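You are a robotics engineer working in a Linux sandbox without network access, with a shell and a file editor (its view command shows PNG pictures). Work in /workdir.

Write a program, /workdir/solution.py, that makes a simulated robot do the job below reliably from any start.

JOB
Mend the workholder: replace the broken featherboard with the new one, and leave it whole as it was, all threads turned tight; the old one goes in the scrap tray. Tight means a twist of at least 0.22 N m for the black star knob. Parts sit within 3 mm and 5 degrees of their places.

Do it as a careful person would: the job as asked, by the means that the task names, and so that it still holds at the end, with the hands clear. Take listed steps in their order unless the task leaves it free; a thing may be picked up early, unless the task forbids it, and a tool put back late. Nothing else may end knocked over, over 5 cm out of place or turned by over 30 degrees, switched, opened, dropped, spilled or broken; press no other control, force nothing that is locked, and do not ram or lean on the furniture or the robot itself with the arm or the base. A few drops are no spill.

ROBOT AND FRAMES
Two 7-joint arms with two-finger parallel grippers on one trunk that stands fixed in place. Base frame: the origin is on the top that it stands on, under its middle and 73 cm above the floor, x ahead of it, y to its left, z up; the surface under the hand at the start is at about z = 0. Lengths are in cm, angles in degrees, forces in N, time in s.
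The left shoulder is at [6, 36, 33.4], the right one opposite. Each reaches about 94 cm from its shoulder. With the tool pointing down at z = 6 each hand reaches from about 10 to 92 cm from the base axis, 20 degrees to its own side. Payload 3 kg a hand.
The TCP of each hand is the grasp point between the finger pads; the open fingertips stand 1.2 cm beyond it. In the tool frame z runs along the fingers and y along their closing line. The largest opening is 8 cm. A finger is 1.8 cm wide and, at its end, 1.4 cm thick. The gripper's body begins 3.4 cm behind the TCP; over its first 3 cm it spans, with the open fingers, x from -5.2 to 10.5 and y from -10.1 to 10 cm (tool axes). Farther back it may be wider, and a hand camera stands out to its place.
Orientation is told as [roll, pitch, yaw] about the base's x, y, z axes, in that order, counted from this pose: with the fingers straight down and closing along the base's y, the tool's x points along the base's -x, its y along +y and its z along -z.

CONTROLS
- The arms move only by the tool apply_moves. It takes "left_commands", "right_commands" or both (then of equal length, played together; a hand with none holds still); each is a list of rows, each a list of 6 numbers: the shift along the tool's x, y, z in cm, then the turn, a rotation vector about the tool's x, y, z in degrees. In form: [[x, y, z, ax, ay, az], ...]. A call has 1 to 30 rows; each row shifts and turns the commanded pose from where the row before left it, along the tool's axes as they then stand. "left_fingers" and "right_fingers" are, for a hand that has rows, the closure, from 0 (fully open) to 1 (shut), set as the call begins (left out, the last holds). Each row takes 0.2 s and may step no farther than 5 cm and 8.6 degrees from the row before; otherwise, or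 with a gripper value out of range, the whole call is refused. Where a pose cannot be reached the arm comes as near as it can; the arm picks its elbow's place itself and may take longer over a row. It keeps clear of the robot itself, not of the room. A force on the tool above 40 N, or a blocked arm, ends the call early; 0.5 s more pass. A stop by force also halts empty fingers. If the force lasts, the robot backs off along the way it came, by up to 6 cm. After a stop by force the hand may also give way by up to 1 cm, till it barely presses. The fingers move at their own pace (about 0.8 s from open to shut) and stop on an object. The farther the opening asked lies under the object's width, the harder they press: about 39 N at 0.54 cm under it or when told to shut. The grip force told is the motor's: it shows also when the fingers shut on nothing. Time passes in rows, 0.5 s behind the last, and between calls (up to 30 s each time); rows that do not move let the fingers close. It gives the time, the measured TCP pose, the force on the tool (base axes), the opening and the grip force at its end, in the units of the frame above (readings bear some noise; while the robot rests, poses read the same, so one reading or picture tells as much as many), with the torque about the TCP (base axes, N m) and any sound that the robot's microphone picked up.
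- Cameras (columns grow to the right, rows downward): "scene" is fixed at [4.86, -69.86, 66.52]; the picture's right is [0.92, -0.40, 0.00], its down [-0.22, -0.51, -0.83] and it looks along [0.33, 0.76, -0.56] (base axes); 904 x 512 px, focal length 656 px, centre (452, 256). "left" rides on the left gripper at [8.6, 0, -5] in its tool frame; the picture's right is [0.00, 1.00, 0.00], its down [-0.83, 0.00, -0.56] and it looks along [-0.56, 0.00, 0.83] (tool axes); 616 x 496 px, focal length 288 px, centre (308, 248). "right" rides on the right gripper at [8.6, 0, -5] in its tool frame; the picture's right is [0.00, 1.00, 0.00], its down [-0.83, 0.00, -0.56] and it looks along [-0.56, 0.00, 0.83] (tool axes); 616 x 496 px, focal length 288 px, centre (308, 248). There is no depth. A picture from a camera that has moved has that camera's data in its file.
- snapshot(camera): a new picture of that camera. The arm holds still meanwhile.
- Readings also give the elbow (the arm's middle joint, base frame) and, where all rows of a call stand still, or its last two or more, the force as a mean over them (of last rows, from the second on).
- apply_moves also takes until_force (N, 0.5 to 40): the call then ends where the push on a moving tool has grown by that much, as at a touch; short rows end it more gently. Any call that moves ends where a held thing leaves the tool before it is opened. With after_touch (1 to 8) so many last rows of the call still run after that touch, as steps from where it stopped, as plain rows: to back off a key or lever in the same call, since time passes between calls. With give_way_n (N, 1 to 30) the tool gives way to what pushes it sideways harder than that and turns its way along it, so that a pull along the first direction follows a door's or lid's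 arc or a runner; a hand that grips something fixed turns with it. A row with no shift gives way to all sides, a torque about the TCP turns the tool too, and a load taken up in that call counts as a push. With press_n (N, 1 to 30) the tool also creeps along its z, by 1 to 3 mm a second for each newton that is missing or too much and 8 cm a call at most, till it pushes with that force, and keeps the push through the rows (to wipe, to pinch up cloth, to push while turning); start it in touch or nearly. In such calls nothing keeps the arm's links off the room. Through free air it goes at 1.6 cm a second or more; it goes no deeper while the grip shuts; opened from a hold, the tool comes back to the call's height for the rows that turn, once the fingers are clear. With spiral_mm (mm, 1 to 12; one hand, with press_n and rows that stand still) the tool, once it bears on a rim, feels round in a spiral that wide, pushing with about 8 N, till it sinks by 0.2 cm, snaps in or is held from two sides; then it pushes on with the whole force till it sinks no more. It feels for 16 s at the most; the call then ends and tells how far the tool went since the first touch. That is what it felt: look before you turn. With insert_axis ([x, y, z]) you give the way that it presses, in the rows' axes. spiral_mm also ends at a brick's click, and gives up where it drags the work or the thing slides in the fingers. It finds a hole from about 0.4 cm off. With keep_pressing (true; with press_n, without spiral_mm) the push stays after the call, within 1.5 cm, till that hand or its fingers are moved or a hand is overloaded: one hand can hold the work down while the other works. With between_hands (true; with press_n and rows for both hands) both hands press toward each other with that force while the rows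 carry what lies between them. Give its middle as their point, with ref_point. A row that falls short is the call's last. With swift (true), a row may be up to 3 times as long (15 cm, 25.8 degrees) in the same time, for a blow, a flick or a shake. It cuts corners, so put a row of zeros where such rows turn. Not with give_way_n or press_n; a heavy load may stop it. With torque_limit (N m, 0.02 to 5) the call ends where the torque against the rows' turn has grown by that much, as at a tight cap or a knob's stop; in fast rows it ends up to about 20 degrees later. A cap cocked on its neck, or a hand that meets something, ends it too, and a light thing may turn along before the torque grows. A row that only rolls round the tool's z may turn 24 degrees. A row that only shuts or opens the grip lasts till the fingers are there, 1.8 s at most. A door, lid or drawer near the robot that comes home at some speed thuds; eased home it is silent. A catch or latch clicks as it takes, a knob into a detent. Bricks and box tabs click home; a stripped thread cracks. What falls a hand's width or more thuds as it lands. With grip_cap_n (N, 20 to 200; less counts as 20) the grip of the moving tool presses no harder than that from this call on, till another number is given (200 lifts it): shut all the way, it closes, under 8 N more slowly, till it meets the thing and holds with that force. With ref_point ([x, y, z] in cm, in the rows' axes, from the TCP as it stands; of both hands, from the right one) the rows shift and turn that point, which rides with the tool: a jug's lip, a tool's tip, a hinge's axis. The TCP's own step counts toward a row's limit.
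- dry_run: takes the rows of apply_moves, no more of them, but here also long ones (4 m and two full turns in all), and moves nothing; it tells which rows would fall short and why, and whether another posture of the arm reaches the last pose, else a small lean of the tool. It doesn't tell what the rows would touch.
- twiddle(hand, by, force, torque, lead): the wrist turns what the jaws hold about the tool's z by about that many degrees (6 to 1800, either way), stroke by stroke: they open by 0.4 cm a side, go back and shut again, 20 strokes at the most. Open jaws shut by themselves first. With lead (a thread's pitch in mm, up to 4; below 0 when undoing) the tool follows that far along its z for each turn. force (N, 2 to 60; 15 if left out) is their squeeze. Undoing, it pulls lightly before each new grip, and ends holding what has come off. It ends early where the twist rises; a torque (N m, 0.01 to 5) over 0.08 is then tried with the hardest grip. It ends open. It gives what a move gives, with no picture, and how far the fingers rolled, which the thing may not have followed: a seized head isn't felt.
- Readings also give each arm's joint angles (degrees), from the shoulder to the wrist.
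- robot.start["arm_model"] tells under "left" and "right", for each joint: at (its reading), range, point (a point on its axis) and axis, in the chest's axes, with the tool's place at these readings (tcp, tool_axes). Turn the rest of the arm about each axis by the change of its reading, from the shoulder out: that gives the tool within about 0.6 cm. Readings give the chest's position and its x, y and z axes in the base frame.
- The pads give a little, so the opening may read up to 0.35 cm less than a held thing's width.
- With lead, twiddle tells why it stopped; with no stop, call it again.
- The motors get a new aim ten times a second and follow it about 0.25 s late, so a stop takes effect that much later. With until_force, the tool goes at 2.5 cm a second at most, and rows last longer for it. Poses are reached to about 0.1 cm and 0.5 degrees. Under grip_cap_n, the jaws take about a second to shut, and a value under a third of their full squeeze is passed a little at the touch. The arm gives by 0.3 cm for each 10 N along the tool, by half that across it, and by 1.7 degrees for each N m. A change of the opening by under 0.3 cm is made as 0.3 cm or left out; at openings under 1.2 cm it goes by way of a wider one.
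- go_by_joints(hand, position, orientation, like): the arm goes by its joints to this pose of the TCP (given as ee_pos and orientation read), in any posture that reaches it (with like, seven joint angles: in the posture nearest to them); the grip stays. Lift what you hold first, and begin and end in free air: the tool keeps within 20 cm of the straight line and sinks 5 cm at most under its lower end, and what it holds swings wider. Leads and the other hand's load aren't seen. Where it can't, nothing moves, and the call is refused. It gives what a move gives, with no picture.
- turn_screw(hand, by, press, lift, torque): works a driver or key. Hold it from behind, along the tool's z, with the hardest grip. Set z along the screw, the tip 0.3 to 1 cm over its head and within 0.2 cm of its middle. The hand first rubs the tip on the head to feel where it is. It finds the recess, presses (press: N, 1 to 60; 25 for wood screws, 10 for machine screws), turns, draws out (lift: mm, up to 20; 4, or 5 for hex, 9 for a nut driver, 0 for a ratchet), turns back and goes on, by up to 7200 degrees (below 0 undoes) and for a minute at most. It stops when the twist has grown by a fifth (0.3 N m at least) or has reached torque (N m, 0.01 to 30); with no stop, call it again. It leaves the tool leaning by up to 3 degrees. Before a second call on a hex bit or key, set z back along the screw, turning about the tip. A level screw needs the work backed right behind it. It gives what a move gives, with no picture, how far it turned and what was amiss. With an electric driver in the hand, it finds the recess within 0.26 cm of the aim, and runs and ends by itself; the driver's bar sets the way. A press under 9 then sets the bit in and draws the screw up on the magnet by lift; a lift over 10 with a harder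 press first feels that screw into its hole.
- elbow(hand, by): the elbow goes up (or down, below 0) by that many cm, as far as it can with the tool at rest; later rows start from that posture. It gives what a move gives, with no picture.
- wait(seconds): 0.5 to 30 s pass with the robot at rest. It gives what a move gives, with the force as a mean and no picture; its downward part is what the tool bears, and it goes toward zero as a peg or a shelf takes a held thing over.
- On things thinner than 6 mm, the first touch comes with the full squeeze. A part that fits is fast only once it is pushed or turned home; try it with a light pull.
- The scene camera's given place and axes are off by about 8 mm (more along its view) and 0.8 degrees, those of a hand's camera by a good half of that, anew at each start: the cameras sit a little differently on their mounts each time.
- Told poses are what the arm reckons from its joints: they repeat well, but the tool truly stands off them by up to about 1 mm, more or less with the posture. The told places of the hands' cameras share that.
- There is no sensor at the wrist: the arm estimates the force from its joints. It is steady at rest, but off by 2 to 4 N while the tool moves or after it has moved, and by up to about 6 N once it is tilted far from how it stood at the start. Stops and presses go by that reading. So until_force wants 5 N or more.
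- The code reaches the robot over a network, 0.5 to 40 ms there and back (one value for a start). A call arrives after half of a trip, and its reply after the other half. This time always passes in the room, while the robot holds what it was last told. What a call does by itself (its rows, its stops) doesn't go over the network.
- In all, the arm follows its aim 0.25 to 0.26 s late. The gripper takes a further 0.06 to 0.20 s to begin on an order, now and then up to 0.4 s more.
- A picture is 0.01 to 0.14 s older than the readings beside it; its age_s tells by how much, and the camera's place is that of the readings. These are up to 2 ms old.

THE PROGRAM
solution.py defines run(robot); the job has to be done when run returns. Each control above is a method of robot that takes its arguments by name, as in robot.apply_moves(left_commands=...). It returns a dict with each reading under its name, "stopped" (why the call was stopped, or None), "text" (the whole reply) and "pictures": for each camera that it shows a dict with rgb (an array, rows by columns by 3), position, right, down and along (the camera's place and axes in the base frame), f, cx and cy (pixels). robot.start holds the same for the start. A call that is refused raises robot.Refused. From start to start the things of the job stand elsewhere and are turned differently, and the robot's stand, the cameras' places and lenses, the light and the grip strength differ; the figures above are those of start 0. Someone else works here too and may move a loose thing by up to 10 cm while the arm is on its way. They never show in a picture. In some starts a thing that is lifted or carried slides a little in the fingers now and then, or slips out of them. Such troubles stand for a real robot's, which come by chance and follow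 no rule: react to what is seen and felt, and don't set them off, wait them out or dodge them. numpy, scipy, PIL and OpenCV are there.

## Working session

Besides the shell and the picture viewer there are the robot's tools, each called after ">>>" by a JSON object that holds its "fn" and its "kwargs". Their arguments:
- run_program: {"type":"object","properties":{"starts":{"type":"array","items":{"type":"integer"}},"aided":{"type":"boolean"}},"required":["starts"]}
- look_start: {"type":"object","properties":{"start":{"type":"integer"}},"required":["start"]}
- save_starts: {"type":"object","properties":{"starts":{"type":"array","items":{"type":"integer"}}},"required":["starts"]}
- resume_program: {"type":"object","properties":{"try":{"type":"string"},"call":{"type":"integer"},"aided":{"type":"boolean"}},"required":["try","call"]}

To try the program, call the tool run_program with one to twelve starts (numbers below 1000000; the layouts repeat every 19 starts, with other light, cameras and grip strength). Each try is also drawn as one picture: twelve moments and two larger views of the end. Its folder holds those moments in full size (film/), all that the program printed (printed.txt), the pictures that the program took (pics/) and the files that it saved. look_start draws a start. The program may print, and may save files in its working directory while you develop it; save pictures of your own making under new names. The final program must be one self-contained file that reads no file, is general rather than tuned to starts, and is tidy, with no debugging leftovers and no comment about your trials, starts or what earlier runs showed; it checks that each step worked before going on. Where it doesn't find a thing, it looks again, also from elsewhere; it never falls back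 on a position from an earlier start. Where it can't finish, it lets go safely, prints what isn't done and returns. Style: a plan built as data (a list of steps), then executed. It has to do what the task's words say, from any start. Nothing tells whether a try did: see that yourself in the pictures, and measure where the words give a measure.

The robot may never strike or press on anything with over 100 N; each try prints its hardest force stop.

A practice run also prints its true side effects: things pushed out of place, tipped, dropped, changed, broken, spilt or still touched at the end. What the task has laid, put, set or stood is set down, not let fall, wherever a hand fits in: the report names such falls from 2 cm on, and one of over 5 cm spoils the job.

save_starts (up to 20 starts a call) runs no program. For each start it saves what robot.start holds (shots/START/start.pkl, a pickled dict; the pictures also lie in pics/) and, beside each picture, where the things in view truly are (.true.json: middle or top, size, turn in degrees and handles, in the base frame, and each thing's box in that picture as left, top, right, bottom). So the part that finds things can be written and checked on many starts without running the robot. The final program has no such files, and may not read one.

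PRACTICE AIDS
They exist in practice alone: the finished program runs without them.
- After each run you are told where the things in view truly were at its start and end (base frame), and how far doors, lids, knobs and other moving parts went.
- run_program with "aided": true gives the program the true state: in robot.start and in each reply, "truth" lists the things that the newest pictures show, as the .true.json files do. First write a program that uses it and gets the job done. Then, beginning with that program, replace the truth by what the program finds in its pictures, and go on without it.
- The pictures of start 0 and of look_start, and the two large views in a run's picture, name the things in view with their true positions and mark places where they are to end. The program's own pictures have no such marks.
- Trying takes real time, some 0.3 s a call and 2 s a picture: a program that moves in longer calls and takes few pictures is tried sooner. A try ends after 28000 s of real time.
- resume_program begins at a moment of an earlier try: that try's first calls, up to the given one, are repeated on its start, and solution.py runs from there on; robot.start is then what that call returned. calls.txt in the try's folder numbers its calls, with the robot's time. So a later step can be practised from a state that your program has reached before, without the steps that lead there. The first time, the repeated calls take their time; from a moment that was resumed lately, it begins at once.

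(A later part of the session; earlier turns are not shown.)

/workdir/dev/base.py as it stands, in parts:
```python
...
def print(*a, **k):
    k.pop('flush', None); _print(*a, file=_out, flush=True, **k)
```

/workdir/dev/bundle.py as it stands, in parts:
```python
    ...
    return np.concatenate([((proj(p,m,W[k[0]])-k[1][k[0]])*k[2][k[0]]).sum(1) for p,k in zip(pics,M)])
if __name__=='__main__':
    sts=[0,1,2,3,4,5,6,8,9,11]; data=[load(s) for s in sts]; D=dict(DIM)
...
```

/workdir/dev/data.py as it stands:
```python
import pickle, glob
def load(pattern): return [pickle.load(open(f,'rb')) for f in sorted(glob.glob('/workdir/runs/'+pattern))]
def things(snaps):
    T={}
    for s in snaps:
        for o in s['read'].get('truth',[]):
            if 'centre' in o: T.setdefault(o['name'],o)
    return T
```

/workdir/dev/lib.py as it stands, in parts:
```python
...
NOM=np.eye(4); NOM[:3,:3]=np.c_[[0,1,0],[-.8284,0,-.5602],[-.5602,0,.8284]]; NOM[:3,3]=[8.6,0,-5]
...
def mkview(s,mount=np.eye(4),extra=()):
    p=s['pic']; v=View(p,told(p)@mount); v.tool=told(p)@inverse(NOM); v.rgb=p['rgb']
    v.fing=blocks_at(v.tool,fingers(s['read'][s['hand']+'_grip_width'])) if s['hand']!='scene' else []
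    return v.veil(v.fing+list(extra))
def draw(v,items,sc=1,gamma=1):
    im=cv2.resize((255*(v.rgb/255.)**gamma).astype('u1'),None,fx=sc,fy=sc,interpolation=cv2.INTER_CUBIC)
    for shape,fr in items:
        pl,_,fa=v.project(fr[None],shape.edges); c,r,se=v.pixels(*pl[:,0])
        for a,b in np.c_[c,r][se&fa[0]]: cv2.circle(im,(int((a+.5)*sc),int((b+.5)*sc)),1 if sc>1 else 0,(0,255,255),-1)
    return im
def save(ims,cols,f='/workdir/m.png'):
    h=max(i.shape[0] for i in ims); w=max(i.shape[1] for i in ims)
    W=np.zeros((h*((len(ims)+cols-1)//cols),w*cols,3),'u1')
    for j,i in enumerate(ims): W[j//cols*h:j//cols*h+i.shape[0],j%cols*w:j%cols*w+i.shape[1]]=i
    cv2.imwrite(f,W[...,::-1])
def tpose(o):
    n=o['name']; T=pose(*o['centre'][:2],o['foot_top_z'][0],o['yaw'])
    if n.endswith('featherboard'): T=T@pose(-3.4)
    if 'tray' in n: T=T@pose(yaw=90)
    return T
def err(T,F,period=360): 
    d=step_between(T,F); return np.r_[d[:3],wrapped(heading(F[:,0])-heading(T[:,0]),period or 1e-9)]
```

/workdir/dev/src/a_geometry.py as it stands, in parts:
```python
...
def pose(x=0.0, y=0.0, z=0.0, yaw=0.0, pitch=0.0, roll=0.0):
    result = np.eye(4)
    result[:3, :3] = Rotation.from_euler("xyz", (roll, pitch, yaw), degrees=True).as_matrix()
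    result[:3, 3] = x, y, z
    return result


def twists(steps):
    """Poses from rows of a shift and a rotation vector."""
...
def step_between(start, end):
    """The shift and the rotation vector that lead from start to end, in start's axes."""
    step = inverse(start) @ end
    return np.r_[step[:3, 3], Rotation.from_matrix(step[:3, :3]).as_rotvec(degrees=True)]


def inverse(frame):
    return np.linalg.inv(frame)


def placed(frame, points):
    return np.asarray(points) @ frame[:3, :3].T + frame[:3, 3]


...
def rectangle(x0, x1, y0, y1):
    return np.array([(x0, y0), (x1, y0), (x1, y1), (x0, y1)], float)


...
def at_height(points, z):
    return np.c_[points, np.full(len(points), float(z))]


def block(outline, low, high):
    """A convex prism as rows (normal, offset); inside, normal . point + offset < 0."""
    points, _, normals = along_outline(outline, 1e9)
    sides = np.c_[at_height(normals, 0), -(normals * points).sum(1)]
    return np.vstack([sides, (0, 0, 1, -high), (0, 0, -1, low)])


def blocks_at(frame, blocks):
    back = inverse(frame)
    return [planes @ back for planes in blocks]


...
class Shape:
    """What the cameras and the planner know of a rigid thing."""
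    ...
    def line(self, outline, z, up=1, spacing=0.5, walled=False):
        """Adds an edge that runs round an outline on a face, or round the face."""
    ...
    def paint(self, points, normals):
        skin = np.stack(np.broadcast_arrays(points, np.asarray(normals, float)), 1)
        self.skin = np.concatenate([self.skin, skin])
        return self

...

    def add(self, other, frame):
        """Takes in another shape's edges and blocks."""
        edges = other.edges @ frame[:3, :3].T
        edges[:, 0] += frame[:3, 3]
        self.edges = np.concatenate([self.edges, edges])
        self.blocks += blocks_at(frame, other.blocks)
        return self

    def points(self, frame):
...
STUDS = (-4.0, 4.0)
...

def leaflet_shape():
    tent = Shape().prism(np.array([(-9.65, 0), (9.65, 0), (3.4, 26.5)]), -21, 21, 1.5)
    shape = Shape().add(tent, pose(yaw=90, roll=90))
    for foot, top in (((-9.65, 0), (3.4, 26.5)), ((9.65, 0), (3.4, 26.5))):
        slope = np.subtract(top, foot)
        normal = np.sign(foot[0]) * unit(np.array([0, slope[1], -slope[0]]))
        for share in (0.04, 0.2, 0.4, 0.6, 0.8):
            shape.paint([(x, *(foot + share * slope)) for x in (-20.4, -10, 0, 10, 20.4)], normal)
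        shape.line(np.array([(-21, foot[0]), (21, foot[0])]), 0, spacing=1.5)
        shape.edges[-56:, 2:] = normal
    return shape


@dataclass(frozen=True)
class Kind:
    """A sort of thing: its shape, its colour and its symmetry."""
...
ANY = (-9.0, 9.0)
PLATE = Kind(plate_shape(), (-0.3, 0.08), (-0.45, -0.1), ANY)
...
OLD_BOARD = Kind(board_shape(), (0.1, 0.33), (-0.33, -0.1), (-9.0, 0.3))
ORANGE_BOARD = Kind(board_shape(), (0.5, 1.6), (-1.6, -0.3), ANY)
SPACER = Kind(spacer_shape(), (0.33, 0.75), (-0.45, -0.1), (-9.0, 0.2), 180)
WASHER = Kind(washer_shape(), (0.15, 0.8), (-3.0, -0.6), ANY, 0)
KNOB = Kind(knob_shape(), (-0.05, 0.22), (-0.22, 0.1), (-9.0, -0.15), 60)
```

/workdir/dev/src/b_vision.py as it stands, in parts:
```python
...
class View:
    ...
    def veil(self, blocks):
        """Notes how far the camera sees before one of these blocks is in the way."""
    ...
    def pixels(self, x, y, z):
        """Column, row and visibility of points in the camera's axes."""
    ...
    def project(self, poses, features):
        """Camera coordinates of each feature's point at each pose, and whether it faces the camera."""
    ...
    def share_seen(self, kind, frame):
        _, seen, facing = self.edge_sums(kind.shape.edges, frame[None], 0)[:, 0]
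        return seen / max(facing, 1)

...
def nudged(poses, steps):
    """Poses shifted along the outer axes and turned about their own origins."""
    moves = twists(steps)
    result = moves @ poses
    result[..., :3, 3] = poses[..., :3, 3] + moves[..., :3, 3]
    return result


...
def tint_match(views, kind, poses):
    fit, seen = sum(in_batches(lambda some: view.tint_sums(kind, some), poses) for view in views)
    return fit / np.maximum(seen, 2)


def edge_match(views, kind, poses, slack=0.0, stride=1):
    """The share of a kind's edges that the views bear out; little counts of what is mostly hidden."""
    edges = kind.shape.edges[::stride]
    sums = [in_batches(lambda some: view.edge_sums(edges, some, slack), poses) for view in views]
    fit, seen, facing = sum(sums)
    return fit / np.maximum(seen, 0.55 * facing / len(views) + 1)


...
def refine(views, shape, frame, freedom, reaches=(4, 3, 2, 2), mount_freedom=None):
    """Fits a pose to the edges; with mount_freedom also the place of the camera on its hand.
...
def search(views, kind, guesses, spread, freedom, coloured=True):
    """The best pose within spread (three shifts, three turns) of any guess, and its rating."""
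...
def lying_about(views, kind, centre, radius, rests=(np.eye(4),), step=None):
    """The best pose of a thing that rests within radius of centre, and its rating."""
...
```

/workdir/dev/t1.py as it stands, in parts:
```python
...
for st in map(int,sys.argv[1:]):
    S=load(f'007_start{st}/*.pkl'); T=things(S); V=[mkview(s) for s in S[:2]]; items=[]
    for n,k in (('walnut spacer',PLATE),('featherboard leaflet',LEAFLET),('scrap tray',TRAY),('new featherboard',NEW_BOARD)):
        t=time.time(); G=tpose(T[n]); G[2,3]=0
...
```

View /tmp/m7.png

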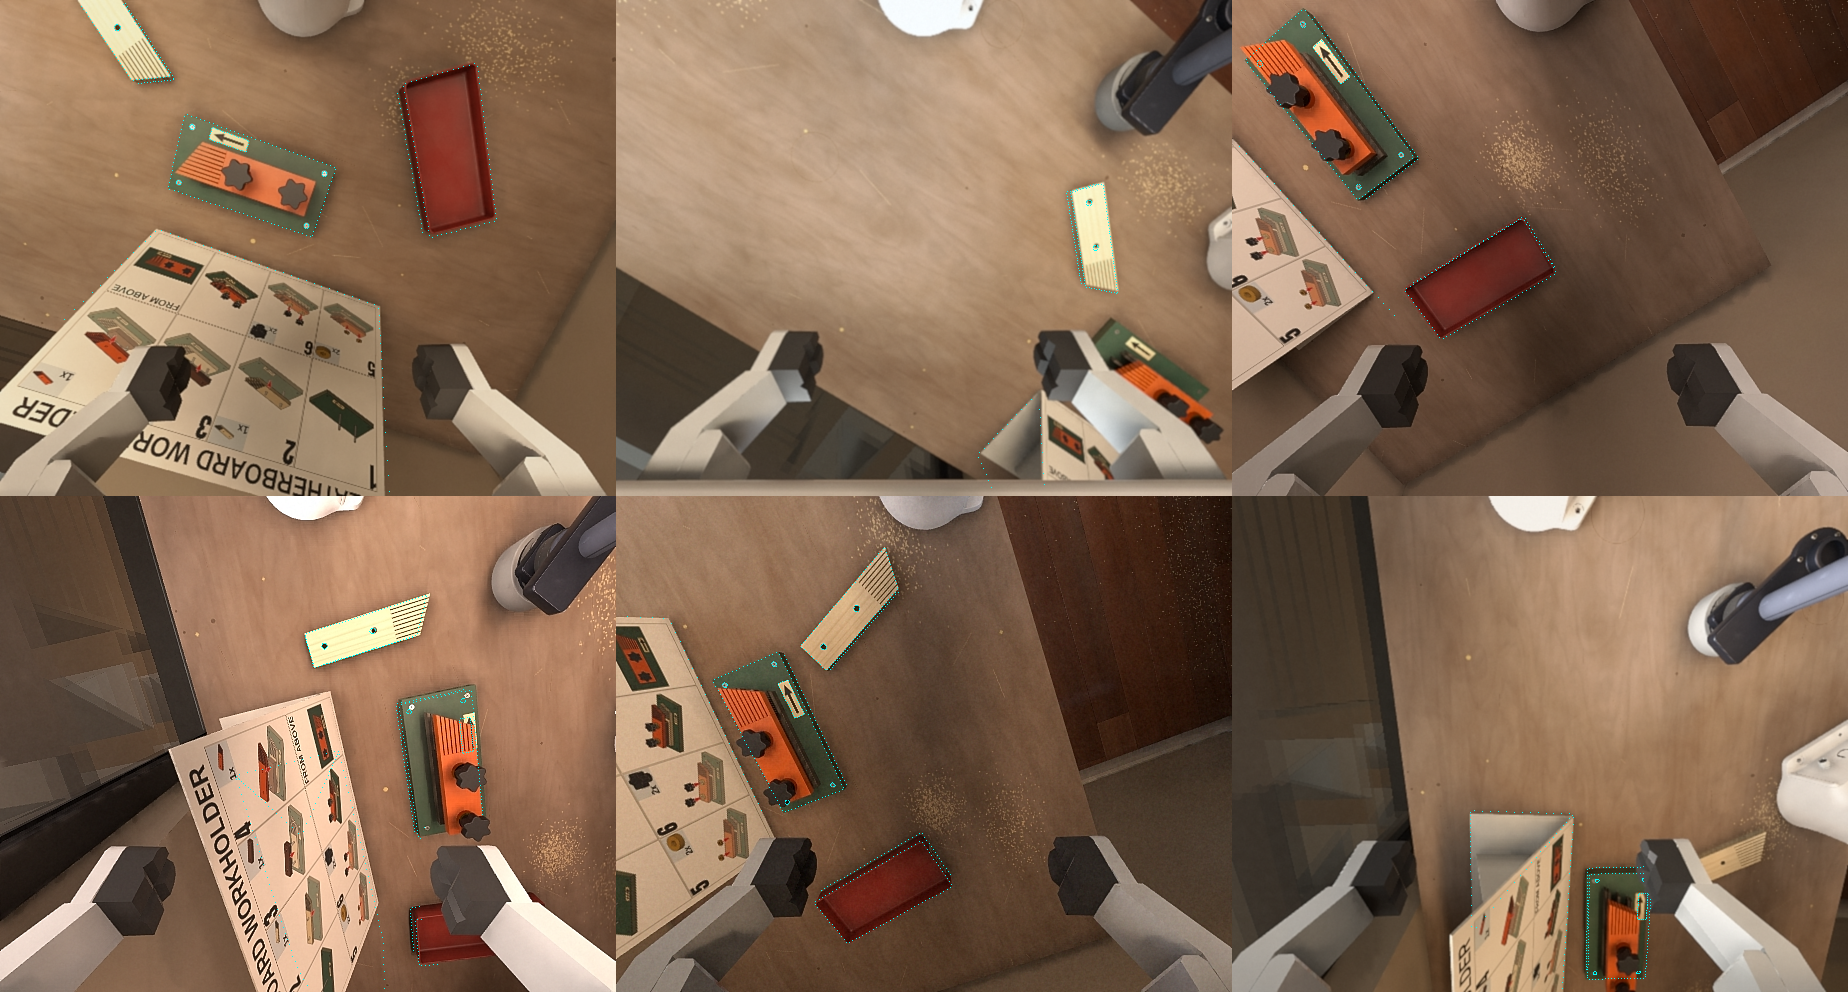

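```bash
cd /workdir && python3 - <<'E'
import re
p='dev/src/a_geometry.py'; s=open(p).read()
a=s.index('def leaflet_shape'); b=s.index('@dataclass(frozen=True)')
s=s[:a]+'''def leaflet_shape():
    """A card tent, of which only the printed face is matched."""
    face = Shape().line(rectangle(-21, 21, 0, 29.7), 0, spacing=1.5)
    face.paint(at_height(np.array(list(itertools.product((-20.4, -10, 0, 10, 20.4), (1, 6, 13, 20, 24)))), 0),
               (0, 0, 1))
    shape = Shape().add(face, pose(0, -9.65, roll=63.2))
    tent = block(np.array([(-9.65, 0), (9.65, 0), (3.75, 26.5)]), -21, 21)
    shape.blocks = blocks_at(pose(yaw=90, roll=90), [tent])
    return shape


'''+s[b:]
s=s.replace('''    def add(self, other, frame):
        """Takes in another shape's edges and blocks."""
        edges = other.edges @ frame[:3, :3].T
        edges[:, 0] += frame[:3, 3]
        self.edges = np.concatenate([self.edges, edges])
''','''    def add(self, other, frame):
        """Takes in another shape, placed at frame."""
        edges, skin = other.edges @ frame[:3, :3].T, other.skin @ frame[:3, :3].T
        edges[:, 0] += frame[:3, 3]
        skin[:, 0] += frame[:3, 3]
        self.edges = np.concatenate([self.edges, edges])
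        self.skin = np.concatenate([self.skin, skin])
''')
open(p,'w').write(s)
E
cat > dev/t2.py <<'E'
from lib import *
import time
STACK=Shape().add(PLATE.shape,pose()).add(ORANGE_BOARD.shape,pose(z=5.2))
HIDE=Shape().add(STACK,pose()).add(OLD_BOARD.shape,pose(z=1.8)).add(SPACER.shape,pose(z=3.2))
for x in STUDS: HIDE.add(WASHER.shape,pose(x,z=6.6)).add(KNOB.shape,pose(x,z=7.4))
FULL=Shape().add(STACK,pose())
for x in STUDS: FULL.add(KNOB.shape,pose(x,z=7.4))
SK=Kind(Shape().add(STACK,pose()),PLATE.red,PLATE.blue,ANY); SK.shape.skin=PLATE.shape.skin
def calib(S,G,shape=STACK,verbose=False):
    V=[mkview(s) for s in S]; 
    F=[]
    for v in V:
        v.veil(v.fing+blocks_at(G,HIDE.blocks))
        F.append(search([v],SK,nudged(np.tile(G,(343,1,1)),np.array([(x,y,z,0,0,0) for x in np.arange(-3,4)*.5 for y in np.arange(-3,4)*.5 for z in np.arange(-3,4)*.6])),(.3,.3,.4,.6,.6,1.5),(1,1,1,1,1,2)))
    # start: mean place, camera corrections from the single views
    P=np.mean([step_between(G,f) for f,s in F],0); P[2:5]=0; W=G@twists(P)
    m=np.mean([step_between(v.camera,W@inverse(f)@v.camera) for v,(f,s) in zip(V,F)],0)
    M=twists(m)
    for v in V: v.camera=v.camera@M
    for k in range(2):
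        for v in V: v.veil(v.fing+blocks_at(W,HIDE.blocks))
        W,c=refine(V,shape,W,(1,1,0,0,0,3),(8,6,4,3,2) if k==0 else (2,2,2),(.6,.6,1,.7,.7,.7)); M=M@c
    return W,M,V,[s for f,s in F]
if __name__=='__main__':
  out={}
  for st in map(int,sys.argv[1:]):
    S=load(f'007_start{st}/*.pkl'); T=things(S); G=tpose(T['walnut spacer']); G[2,3]=0
    for idx,sh in (((4,6,8),STACK),((4,6,8),FULL),((3,4,5,6,7,8),FULL)):
        t=time.time(); W,M,V,sc=calib([S[i] for i in idx],G@pose(.6,-.5,0,1),sh)
        print(st,len(idx),'%.1fs'%(time.time()-t),err(G,W),step_between(np.eye(4),M),np.round(sc,2)[:3],'tcp shift',(placed(NOM@M@inverse(NOM),[0,0,2.])-[0,0,2]),[round(float(edge_match([v],SK,W[None])[0]),2) for v in V][:3])
    pickle.dump(M,open(f'/workdir/dev/mount{st}.pkl','wb'))
E
export OMP_NUM_THREADS=1 OPENBLAS_NUM_THREADS=1; (python3 dev/t2.py 0 1 2 3 > /tmp/a.txt & python3 dev/t2.py 4 6 9 11 > /tmp/b.txt; wait; cat /tmp/a.txt /tmp/b.txt | sed 's/  */ /g')
```

```text
0 3 8.8s [-0. -0.15 0. -0.3 ] [-0.06 -0.01 1.25 -0.26 -0.13 -0.24] [0.86 0.87 0.83] tcp shift [-0.73 -0.07 1. ] [0.9, 0.87, 0.86]
0 3 8.8s [-0.02 -0.13 0. -0.87] [ 0.04 0.07 1.25 -0.08 -0.45 0.2 ] [0.86 0.87 0.83] tcp shift [-0.76 -0.05 0.98] [0.9, 0.88, 0.83]
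0 6 17.8s [-0.02 -0.16 -0. -0.2 ] [-0.07 0.05 1.26 -0.15 -0.08 -0.28] [0.86 0.86 0.78] tcp shift [-0.76 -0.07 0.99] [0.88, 0.89, 0.69]
1 3 7.0s [-0.09 -0.09 0. 0.82] [ 0.16 -0.31 -0.75 1.06 -0.17 -0.81] [0.78 0.87 0.65] tcp shift [ 0.81 0.17 -0.3 ] [0.9, 0.88, 0.88]
1 3 7.4s [-0.09 -0.08 0. 0.62] [ 0.22 -0.28 -0.76 1.11 -0.33 -0.66] [0.78 0.87 0.65] tcp shift [ 0.8 0.2 -0.31] [0.9, 0.88, 0.88]
1 6 15.3s [-0.09 -0.07 0. 0.27] [ 0.3 -0.29 -0.77 1.08 -0.57 -0.38] [0.8 0.78 0.71] tcp shift [ 0.8 0.22 -0.31] [0.89, 0.9, 0.85]
2 3 8.8s [ 0.07 0.05 -0. -1.19] [ 0.58 0.23 -1.16 -0.36 -0.52 1.09] [0.75 0.36 0.7 ] tcp shift [ 0.42 0.42 -1.14] [0.95, 0.9, 0.84]
2 3 8.0s [ 0.07 0.06 -0. -1.34] [ 0.63 0.27 -1.17 -0.28 -0.65 1.19] [0.75 0.36 0.7 ] tcp shift [ 0.4 0.44 -1.16] [0.95, 0.91, 0.84]
2 6 15.9s [ 0.07 0.01 -0. 0.11] [ 0.33 0.26 -1.16 -0.29 0.26 0.05] [0.91 0.75 0.48] tcp shift [ 0.4 0.38 -1.15] [0.92, 0.95, 0.83]
3 3 7.8s [0.08 0.02 0. 0.13] [-0.3 -0.01 0.25 -0.27 -0.09 0.27] [0.86 0.87 0.83] tcp shift [-0.16 -0.33 0.17] [0.92, 0.88, 0.83]
3 3 7.8s [ 0.08 0.04 0. -0.26] [-0.2 0. 0.25 -0.24 -0.37 0.55] [0.86 0.87 0.83] tcp shift [-0.17 -0.3 0.17] [0.91, 0.88, 0.82]
3 6 16.7s [0.08 0.03 0. 0.29] [-0.31 -0.02 0.24 -0.32 -0.04 0.08] [0.86 0.86 0.75] tcp shift [-0.16 -0.32 0.17] [0.89, 0.92, 0.79]
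4 3 8.9s [-0.05 0.01 0. -0.59] [ 0.05 0.48 0.55 0.05 -0.46 0.51] [0.93 0.84 0.79] tcp shift [-0.7 -0.06 0.19] [0.94, 0.88, 0.81]
4 3 8.9s [-0.06 0.01 -0. -0.63] [ 0.08 0.48 0.54 0.04 -0.52 0.52] [0.93 0.84 0.79] tcp shift [-0.7 -0.05 0.18] [0.94, 0.88, 0.81]
4 6 17.0s [-0.06 -0.03 -0. 0.33] [-0.12 0.47 0.55 -0.01 0.11 -0.23] [0.89 0.93 0.72] tcp shift [-0.69 -0.08 0.19] [0.9, 0.94, 0.72]
6 3 7.8s [ 0.03 0.09 -0. 0.18] [ 0.36 0.14 1. -0.23 -0.08 0.45] [0.9 0.88 0.82] tcp shift [-0.7 0.32 0.72] [0.9, 0.89, 0.85]
6 3 7.6s [ 0.03 0.1 -0. 0.04] [ 0.39 0.19 1. -0.1 -0.18 0.55] [0.9 0.88 0.82] tcp shift [-0.73 0.32 0.7 ] [0.9, 0.89, 0.84]
6 6 15.1s [ 0.03 0.09 -0. 0.1 ] [ 0.37 0.17 1.01 -0.18 -0.13 0.52] [0.92 0.9 0.83] tcp shift [-0.73 0.32 0.71] [0.92, 0.89, 0.79]
9 3 8.3s [-0.09 0.05 -0. 0.05] [-0.23 0.23 0.66 0.62 0.03 0.29] [0.91 0.91 0.82] tcp shift [-0.49 -0.25 0.51] [0.93, 0.92, 0.82]
9 3 7.3s [-0.11 0.07 -0. -0.45] [-0.13 0.27 0.66 0.72 -0.31 0.67] [0.91 0.91 0.82] tcp shift [-0.51 -0.22 0.51] [0.92, 0.92, 0.82]
9 6 14.7s [-0.11 0.05 -0. -0.05] [-0.22 0.26 0.67 0.69 -0.01 0.39] [0.91 0.91 0.68] tcp shift [-0.51 -0.25 0.51] [0.93, 0.93, 0.73]
11 3 7.5s [-0.09 0.11 0. -2.15] [-0.08 0.16 0.31 0.39 -0.91 2.01] [0.91 0.89 0.87] tcp shift [-0.25 -0.36 0.23] [0.96, 0.91, 0.85]
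11 3 7.4s [-0.1 0.15 0. -3.55] [ 0.16 0.26 0.28 0.6 -1.66 3.18] [0.91 0.89 0.87] tcp shift [-0.28 -0.33 0.18] [0.95, 0.92, 0.8]
11 6 15.6s [-0.09 0.06 0. -0.31] [-0.34 0.22 0.25 0.51 0.17 0.52] [0.91 0.91 0.7 ] tcp shift [-0.26 -0.34 0.16] [0.93, 0.95, 0.77]
```

```bash
cd /workdir && cat > dev/t3.py <<'E'
from lib import *
import time
M=pickle.load(open('/workdir/dev/mount0.pkl','rb'))
S={i:s for i,s in enumerate(load('006_start0/s*.pkl'))}
K={'knob':KNOB,'washer':WASHER,'orange':ORANGE_BOARD,'spacer':SPACER,'broken':OLD_BOARD,'new':NEW_BOARD,'tray':TRAY}
ims=[]
for i in (0,1,10,11,16,17,22,23,28):
    v=mkview(S[i],M); items=[]
    for o in S[i]['read']['truth']:
        k=[K[n] for n in K if n in o['name'] and 'centre' in o]
        if not k: continue
        k=k[0]; G=tpose(o)
        if v.share_seen(k,G)<.4 or (G[2,3]>1 and k is not WASHER and (i,k) not in ((11,ORANGE_BOARD),(17,SPACER),(23,OLD_BOARD))): continue
        t=time.time(); F,sc=lying_about([v],k,G[:3,3]+(1,1,0),3.5 if k in (KNOB,WASHER) else 12,rests=[pose(z=G[2,3])]); items.append((k.shape,F))
        pl,_,fa=v.project(F[None],k.shape.skin); c,r,se=v.pixels(*pl[:,0]); ok=se&fa[0]
        print(i,o['name'],'%.1fs'%(time.time()-t),round(sc,2),'tint',tint_match([v],k,F[None]).round(2),err(G,F,k.period),[np.percentile(t[r[ok].astype(int),c[ok].astype(int)],[20,80]) for t in v.tones] if ok.any() else '')
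    ims.append(draw(v,items,1,.7))
save(ims,3)
ims=[]
for i,k,z in ((4,WASHER,1.3),(9,WASHER,1.3),(14,ORANGE_BOARD,1.3),(15,ORANGE_BOARD,1.3),(20,SPACER,1.7),(21,SPACER,1.7),(26,OLD_BOARD,2.03),(27,OLD_BOARD,2.03)):
    v=mkview(S[i],M); v.camera=inverse(v.tool)@v.camera; 
    G=pose(0,0,z,pitch=180)
    t=time.time()
    steps=np.array([(x,0,zz,0,p,0) for x in np.arange(-1.5,1.6,.25) for zz in np.arange(-.5,1.1,.25) for p in np.arange(-12,13,3)])
    F,sc=search([v],k,nudged(np.tile(G,(len(steps),1,1)),steps),(.15,.05,.15,.5,2,.5),(.5,.1,.5,1,4,1),coloured=False)
    print(i,S[i]['tag'],'%.1fs'%(time.time()-t),round(sc,2),step_between(G,F))
    ims.append(draw(v,[(k.shape,F)],1,.5))
save(ims,3,'/workdir/m1.png')
E
export OMP_NUM_THREADS=1 OPENBLAS_NUM_THREADS=1; python3 dev/t3.py | sed 's/  */ /g; s/array//g'
```

```text
0 thick brass washer 0.1s 0.68 tint [0.67] [ 0.01 -0.18 -0. -0. ] [([0.37, 0.9 ]), ([-1.42, -0.84]), ([-0.58, -0.3 ])]
0 thick brass washer 0.1s 0.63 tint [0.57] [ 0. -0.22 -0. -0. ] [([0.32, 0.99]), ([-1.85, -0.68]), ([-0.84, 0.13])]
0 black star knob 0.2s 0.62 tint [1.] [ 0.04 0.09 -0. -0.46] [([0.13, 0.14]), ([-0.13, -0.11]), ([-0.4 , -0.28])]
0 black star knob 0.2s 0.77 tint [0.98] [-0.1 0.08 -0. -0.04] [([0.15, 0.18]), ([-0.16, -0.13]), ([-0.86, -0.62])]
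1 thick brass washer 0.1s 0.89 tint [0.73] [-0.02 -0.16 0. 0. ] [([0.36, 0.77]), ([-1.31, -1.15]), ([-0.39, 0.4 ])]
1 thick brass washer 0.1s 0.7 tint [0.61] [-0. -0.18 -0. 0. ] [([0.38, 1.02]), ([-1.95, -1.04]), ([-1. , -0.39])]
1 black star knob 0.2s 0.88 tint [0.93] [ 0.09 0.08 -0. -0.65] [([0.12, 0.19]), ([-0.18, -0.11]), ([-1.24, -0.62])]
1 black star knob 0.2s 0.85 tint [0.91] [-0.11 0.1 -0. 0.59] [([0.14, 0.18]), ([-0.16, -0.11]), ([-0.97, -0.52])]
10 thick brass washer 0.1s 0.83 tint [1.] [ 0.01 -0.06 0. -0. ] [([0.48, 0.63]), ([-1.64, -1.23]), ([-0.37, 0.37])]
10 thick brass washer 0.1s 0.93 tint [1.] [-0.06 -0.04 0. 0. ] [([0.27, 0.56]), ([-1.11, -0.84]), ([-0.52, 1.29])]
11 orange featherboard 1.0s 0.88 tint [1.] [-0.08 -0.19 0. 0.03] [([0.78, 0.85]), ([-0.83, -0.67]), ([-0.11, 0.13])]
11 thick brass washer 0.1s 0.97 tint [1.] [-0.09 -0.15 0. -0. ] [([0.33, 0.43]), ([-1.19, -1.12]), ([-0.57, 0.2 ])]
11 thick brass washer 0.1s 0.9 tint [1.] [-0.18 -0.14 -0. 0. ] [([0.34, 0.45]), ([-1.11, -1.04]), ([-0.69, -0.01])]
11 black star knob 0.2s 0.87 tint [0.94] [ 0.07 0.14 -0. -0.75] [([0.12, 0.16]), ([-0.15, -0.12]), ([-0.86, -0.64])]
11 black star knob 0.2s 0.74 tint [0.85] [-0.13 0.09 0. 0.15] [([0.13, 0.17]), ([-0.15, -0.13]), ([-0.62, -0.39])]
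16 orange featherboard 1.3s 0.93 tint [1.] [-0.08 -0.12 0. -0.4 ] [([0.7 , 0.76]), ([-0.79, -0.67]), ([-0.01, 0.07])]
17 walnut spacer 0.4s 0.69 tint [0.87] [-0.03 -0.16 0. -0.08] [([0.45, 0.49]), ([-0.47, -0.35]), ([-0.15, -0. ])]
17 orange featherboard 1.0s 0.84 tint [1.] [-0.11 -0.19 -0. -0.4 ] [([0.54, 0.75]), ([-0.84, -0.56]), ([-0.13, -0.05])]
17 thick brass washer 0.1s 0.97 tint [1.] [-0.1 -0.13 0. -0. ] [([0.34, 0.44]), ([-1.24, -1.13]), ([-0.6 , 0.19])]
17 thick brass washer 0.1s 0.9 tint [1.] [-0.2 -0.12 -0. 0. ] [([0.34, 0.44]), ([-1.22, -1.05]), ([-0.66, -0. ])]
17 black star knob 0.2s 0.86 tint [0.92] [ 0.08 0.13 -0. -0.62] [([0.13, 0.18]), ([-0.16, -0.12]), ([-0.86, -0.62])]
17 black star knob 0.2s 0.76 tint [0.91] [-0.13 0.1 -0. 0.16] [([0.13, 0.18]), ([-0.15, -0.12]), ([-0.69, -0.37])]
22 walnut spacer 0.3s 0.92 tint [1.] [ 0.02 -0.16 -0. -0.25] [([0.44, 0.46]), ([-0.37, -0.34]), ([-0.27, -0.03])]
22 orange featherboard 1.0s 0.89 tint [1.] [-0.1 -0.15 -0. -0.37] [([0.6, 0.7]), ([-0.64, -0.56]), ([0.02, 0.16])]
23 walnut spacer 0.4s 0.94 tint [1.] [-0.09 -0.25 -0. -0.38] [([0.45, 0.47]), ([-0.4 , -0.36]), ([-0.25, -0.06])]
23 orange featherboard 1.3s 0.89 tint [1.] [-0.17 -0.22 -0. -0.52] [([0.54, 0.71]), ([-0.78, -0.56]), ([-0.04, 0.04])]
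23 thick brass washer 0.1s 0.97 tint [1.] [-0.15 -0.12 0. 0. ] [([0.33, 0.42]), ([-1.22, -1.13]), ([-0.5 , 0.16])]
23 thick brass washer 0.1s 0.91 tint [1.] [-0.26 -0.1 -0. -0. ] [([0.34, 0.46]), ([-1.2 , -1.06]), ([-0.78, 0. ])]
23 black star knob 0.3s 0.87 tint [0.94] [ 0.13 0.12 -0. -0.4 ] [([0.13, 0.17]), ([-0.15, -0.12]), ([-0.89, -0.63])]
23 black star knob 0.2s 0.74 tint [0.92] [-0.16 0.15 -0. 0.46] [([0.13, 0.17]), ([-0.16, -0.12]), ([-0.72, -0.39])]
23 broken featherboard 1.7s 0.85 tint [1.] [-0.07 -0.18 0. -0.13] [([0.2 , 0.23]), ([-0.24, -0.23]), ([0.05, 0.24])]
28 walnut spacer 0.3s 0.75 tint [1.] [-0.25 -0.31 -0. -0.61] [([0.44, 0.45]), ([-0.36, -0.34]), ([-0.11, -0.01])]
28 scrap tray 0.2s 0.13 tint [0.23] [ 5.66 6.46 -0. -84.17] [([0.29, 0.4 ]), ([-0.38, -0.32]), ([-0.04, 0.1 ])]
4 washlift 0.1s 0.75 [ 0.02 -0.03 -0.08 0.21 -0.02 -0.68]
9 washlift 0.1s 0.73 [-0. -0.04 -0.11 -0.1 0.19 0.06]
14 orange_lift 0.3s 0.91 [-0.06 -0.03 -0.06 0.39 0.17 0.35]
15 orange_up 0.3s 0.89 [-0.06 -0.03 -0.06 0.28 0.21 0.35]
20 spacer_lift 0.1s 0.79 [ 0.08 -0.04 -0.1 -0.01 0.22 -0.4 ]
21 spacer_up 0.2s 0.81 [ 0.08 -0.04 -0.1 -0.02 0.2 -0.42]
26 broken_lift 0.3s 0.82 [ 0.07 -0.03 -0.08 -0.07 0.26 -0.38]
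27 broken_up 0.3s 0.84 [ 0.07 -0.03 -0.08 -0.51 0.32 -0.41]
```

View /workdir/m1.png

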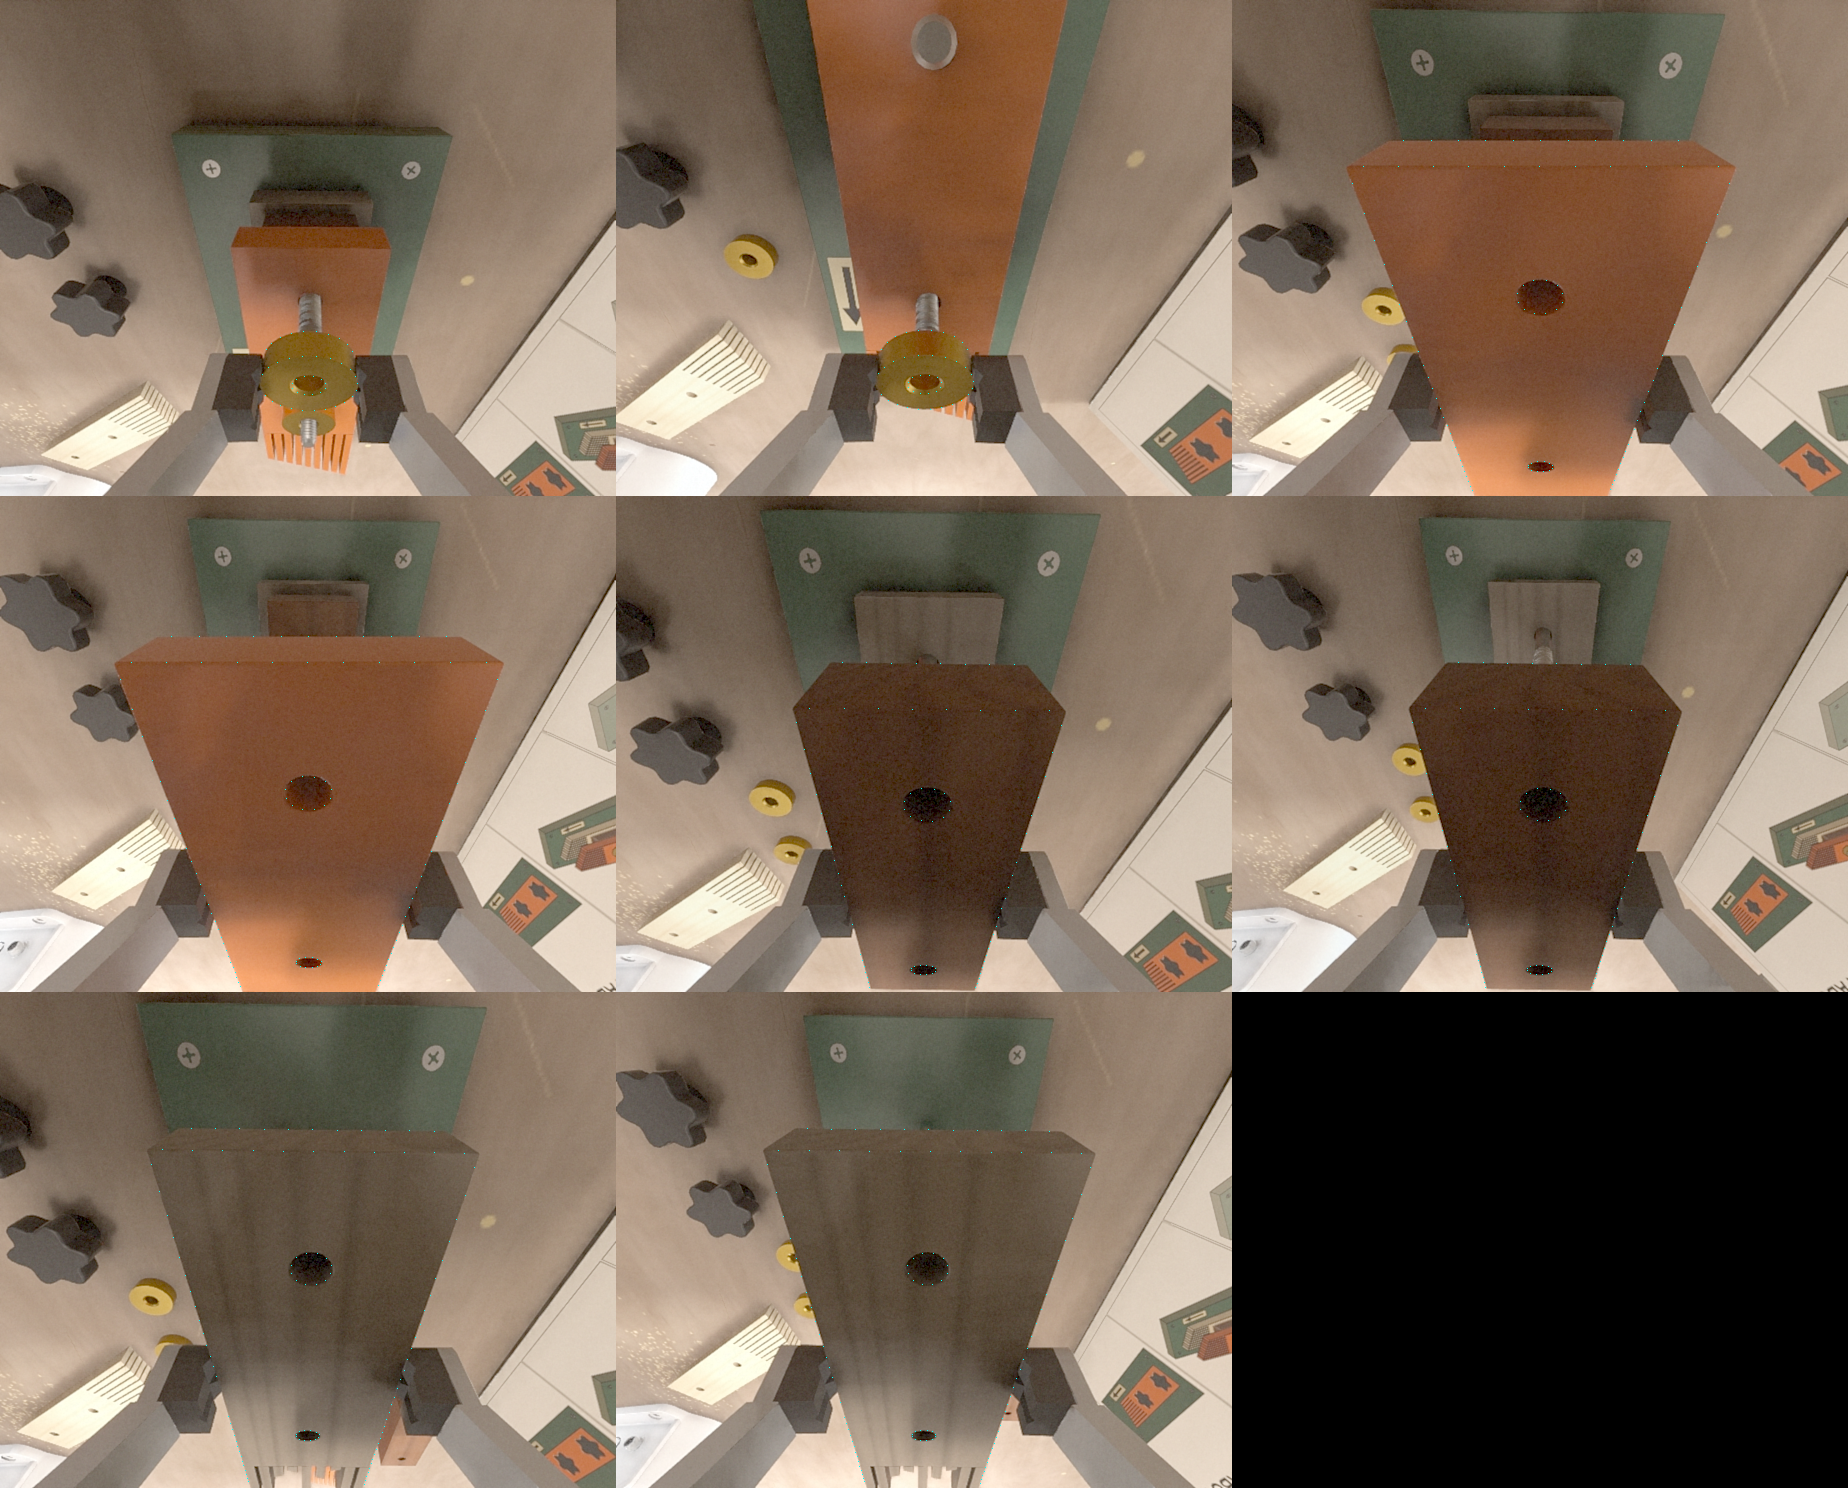

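```bash
cd /workdir && cat runs/*/log.txt runs/*/printed.txt 2>/dev/null | grep -o 'stopped[^]]*' | sed -E 's/row [0-9]+/row N/; s/[0-9.]+/#/g' | cut -c1-420 | sort | uniq -c | sort -rn | head -20; grep -h -i 'hardest' runs/*/*.txt | head; tail -n 3 runs/009_start14/calls.txt | cut -c1-300; tail -n 2 runs/009_start14/log.txt | cut -c1-700
```

```text
     43 stopped in row N (left hand): the force on the tool changed by as much as was asked; the commanded pose now lies on the row's line, as far along as the tool got
     23 stopped in row N (left hand): the force on the tool passed its limit at # N (the readings are from after the stop); the commanded pose is now the measured one
      6 stopped: the twist at the wrist rose to the torque asked for'
      3 stopped'
      2 stopped', 'text', 'right hand would fall short', 'truth', 'pictures'
      1 stopped: the force on the tool passed its limit at # N (the readings are from after the stop); the commanded pose is now the measured one', 'fingers rolled: #', 'strokes: #'
      1 stopped: it has come off its thread and is still held'
      1 stopped', 'text', 'taken', 'truth', 'pictures'
      1 stopped', 'text', 'left hand would fall short', 'truth', 'pictures'
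      1 stopped', 'text', 'every row is in reach', 'truth', 'pictures'
      1 stopped', 'text', 'clock', 'left_ee_pos', 'left_orientation', 'left_wrist_force', 'left_moment', 'left_grip_width', 'left_gripper_force', 'left_joint angles', 'left_elbow', 'right_ee_pos', 'right_orientation', 'right_wrist_force', 'right_moment', 'right_grip_width', 'right_gripper_force', 'right_joint angles', 'right_elbow', 'chest position', 'chest axes', 'truth', 'pictures', 'arm_model'
      1 stopped', 'text', 'clock', 'left_ee_pos', 'left_orientation', 'left_wrist_force', 'left_moment', 'left_grip_width', 'left_gripper_force', 'left_joint angles', 'left_elbow', 'right_ee_pos', 'right_orientation', 'right_wrist_force', 'right_moment', 'right_grip_width', 'right_gripper_force', 'right_joint angles', 'right_elbow', "left joints allow a turn about the tool's z of", 'chest position', 'chest axes', 'truth', 'p
      1 stopped in row N (left hand): it sank and bears again, or is held from two sides; the commanded pose is now the measured one'
      1 stopped in row N (left hand): it sank and bears again, or is held from two sides; the commanded pose is now the measured one
      1 stopped (left hand): the force on the tool passed its limit at # N (the readings are from after the stop); the commanded pose is now the measured one'
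      1 stopped (left hand): the force on the tool passed its limit at # N (the readings are from after the stop); the commanded pose is now the measured one
   X ['stops so far: 2, the hardest at 49 N', 'stopped (left hand): the force on the tool passed its limit at 49 N (the readings are from after the stop); the commanded pose is now the measured one']
   X ["left joints allow a turn about the tool's z of: [310.0, -40.0]", 'stops so far: 21, the hardest at 60 N']
   X ["left joints allow a turn about the tool's z of: [310.0, -40.0]", 'stops so far: 21, the hardest at 60 N']
   X ["left joints allow a turn about the tool's z of: [310.0, -40.0]", 'stops so far: 21, the hardest at 60 N']
   X ["left joints allow a turn about the tool's z of: [310.0, -40.0]", 'stops so far: 21, the hardest at 60 N']
   X ["left joints allow a turn about the tool's z of: [310.0, -40.0]", 'stops so far: 21, the hardest at 60 N']
   X ["left joints allow a turn about the tool's z of: [310.0, -40.0]", 'stops so far: 21, the hardest at 60 N']
   X ["left joints allow a turn about the tool's z of: [310.0, -40.0]", 'stops so far: 21, the hardest at 60 N']
   X ["left joints allow a turn about the tool's z of: [310.0, -40.0]", 'stops so far: 21, the hardest at 60 N']
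   X ["left joints allow a turn about the tool's z of: [310.0, -40.0]", 'stops so far: 21, the hardest at 60 N']
61 128.6 s apply_moves
62 130.5 s apply_moves
63 132.0 s apply_moves
go [40.5  1.7 11.3] t 130.5 [40.48, 1.63, 11.33] [0.2, 0.1, 30.3] F [0.1, -2.1, -0.8] M [0.16, 0.06, 0.02] w 3.74 g 39.4 q [53.1, 12.9, -7.7, 139.9, 3.8, 27.6, 72.4] stop None
go [40.5  1.7  9.8] t 132.0 [40.57, 1.58, 10.79] [-0.1, 0.3, 29.8] F [0.9, -1.1, -0.7] M [-0.02, 0.06, -0.16] w 3.74 g 39.0 q [52.6, 13.7, -7.3, 139.8, 4.5, 26.6, 71.3] stop stopped in row 5 (left hand): the force on the tool passed its limit at 40 N (the readings are from after the stop); the commanded pose is now the measured one
```

```bash
cd /workdir && ls runs/006_start0/film | head -20; python3 - <<'E'
from PIL import Image
import glob
fs=sorted(glob.glob('/workdir/runs/009_start17/film/*'))
print([ (f.split('/')[-1],Image.open(f).size) for f in fs if f.endswith('png')][:3])
a=Image.open('/workdir/shots/5/pics/000_scene.png').convert('RGB'); b=Image.open([f for f in fs if f.endswith('png')][9]).convert('RGB')
W=Image.new('RGB',(a.width+b.width,max(a.height,b.height))); W.paste(a,(0,0)); W.paste(b,(a.width,0)); W.save('/workdir/m.png')
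E
```

```text
00_309s.png
01_327s.png
02_327s.png
03_344s.png
04_364s.png
05_364s.png
06_384s.png
07_384s.png
08_406s.png
09_428s.png
10_428s.png
11_444s.png
[('00_0s.png', (640, 400)), ('01_18s.png', (640, 400)), ('02_41s.png', (640, 400))]
```

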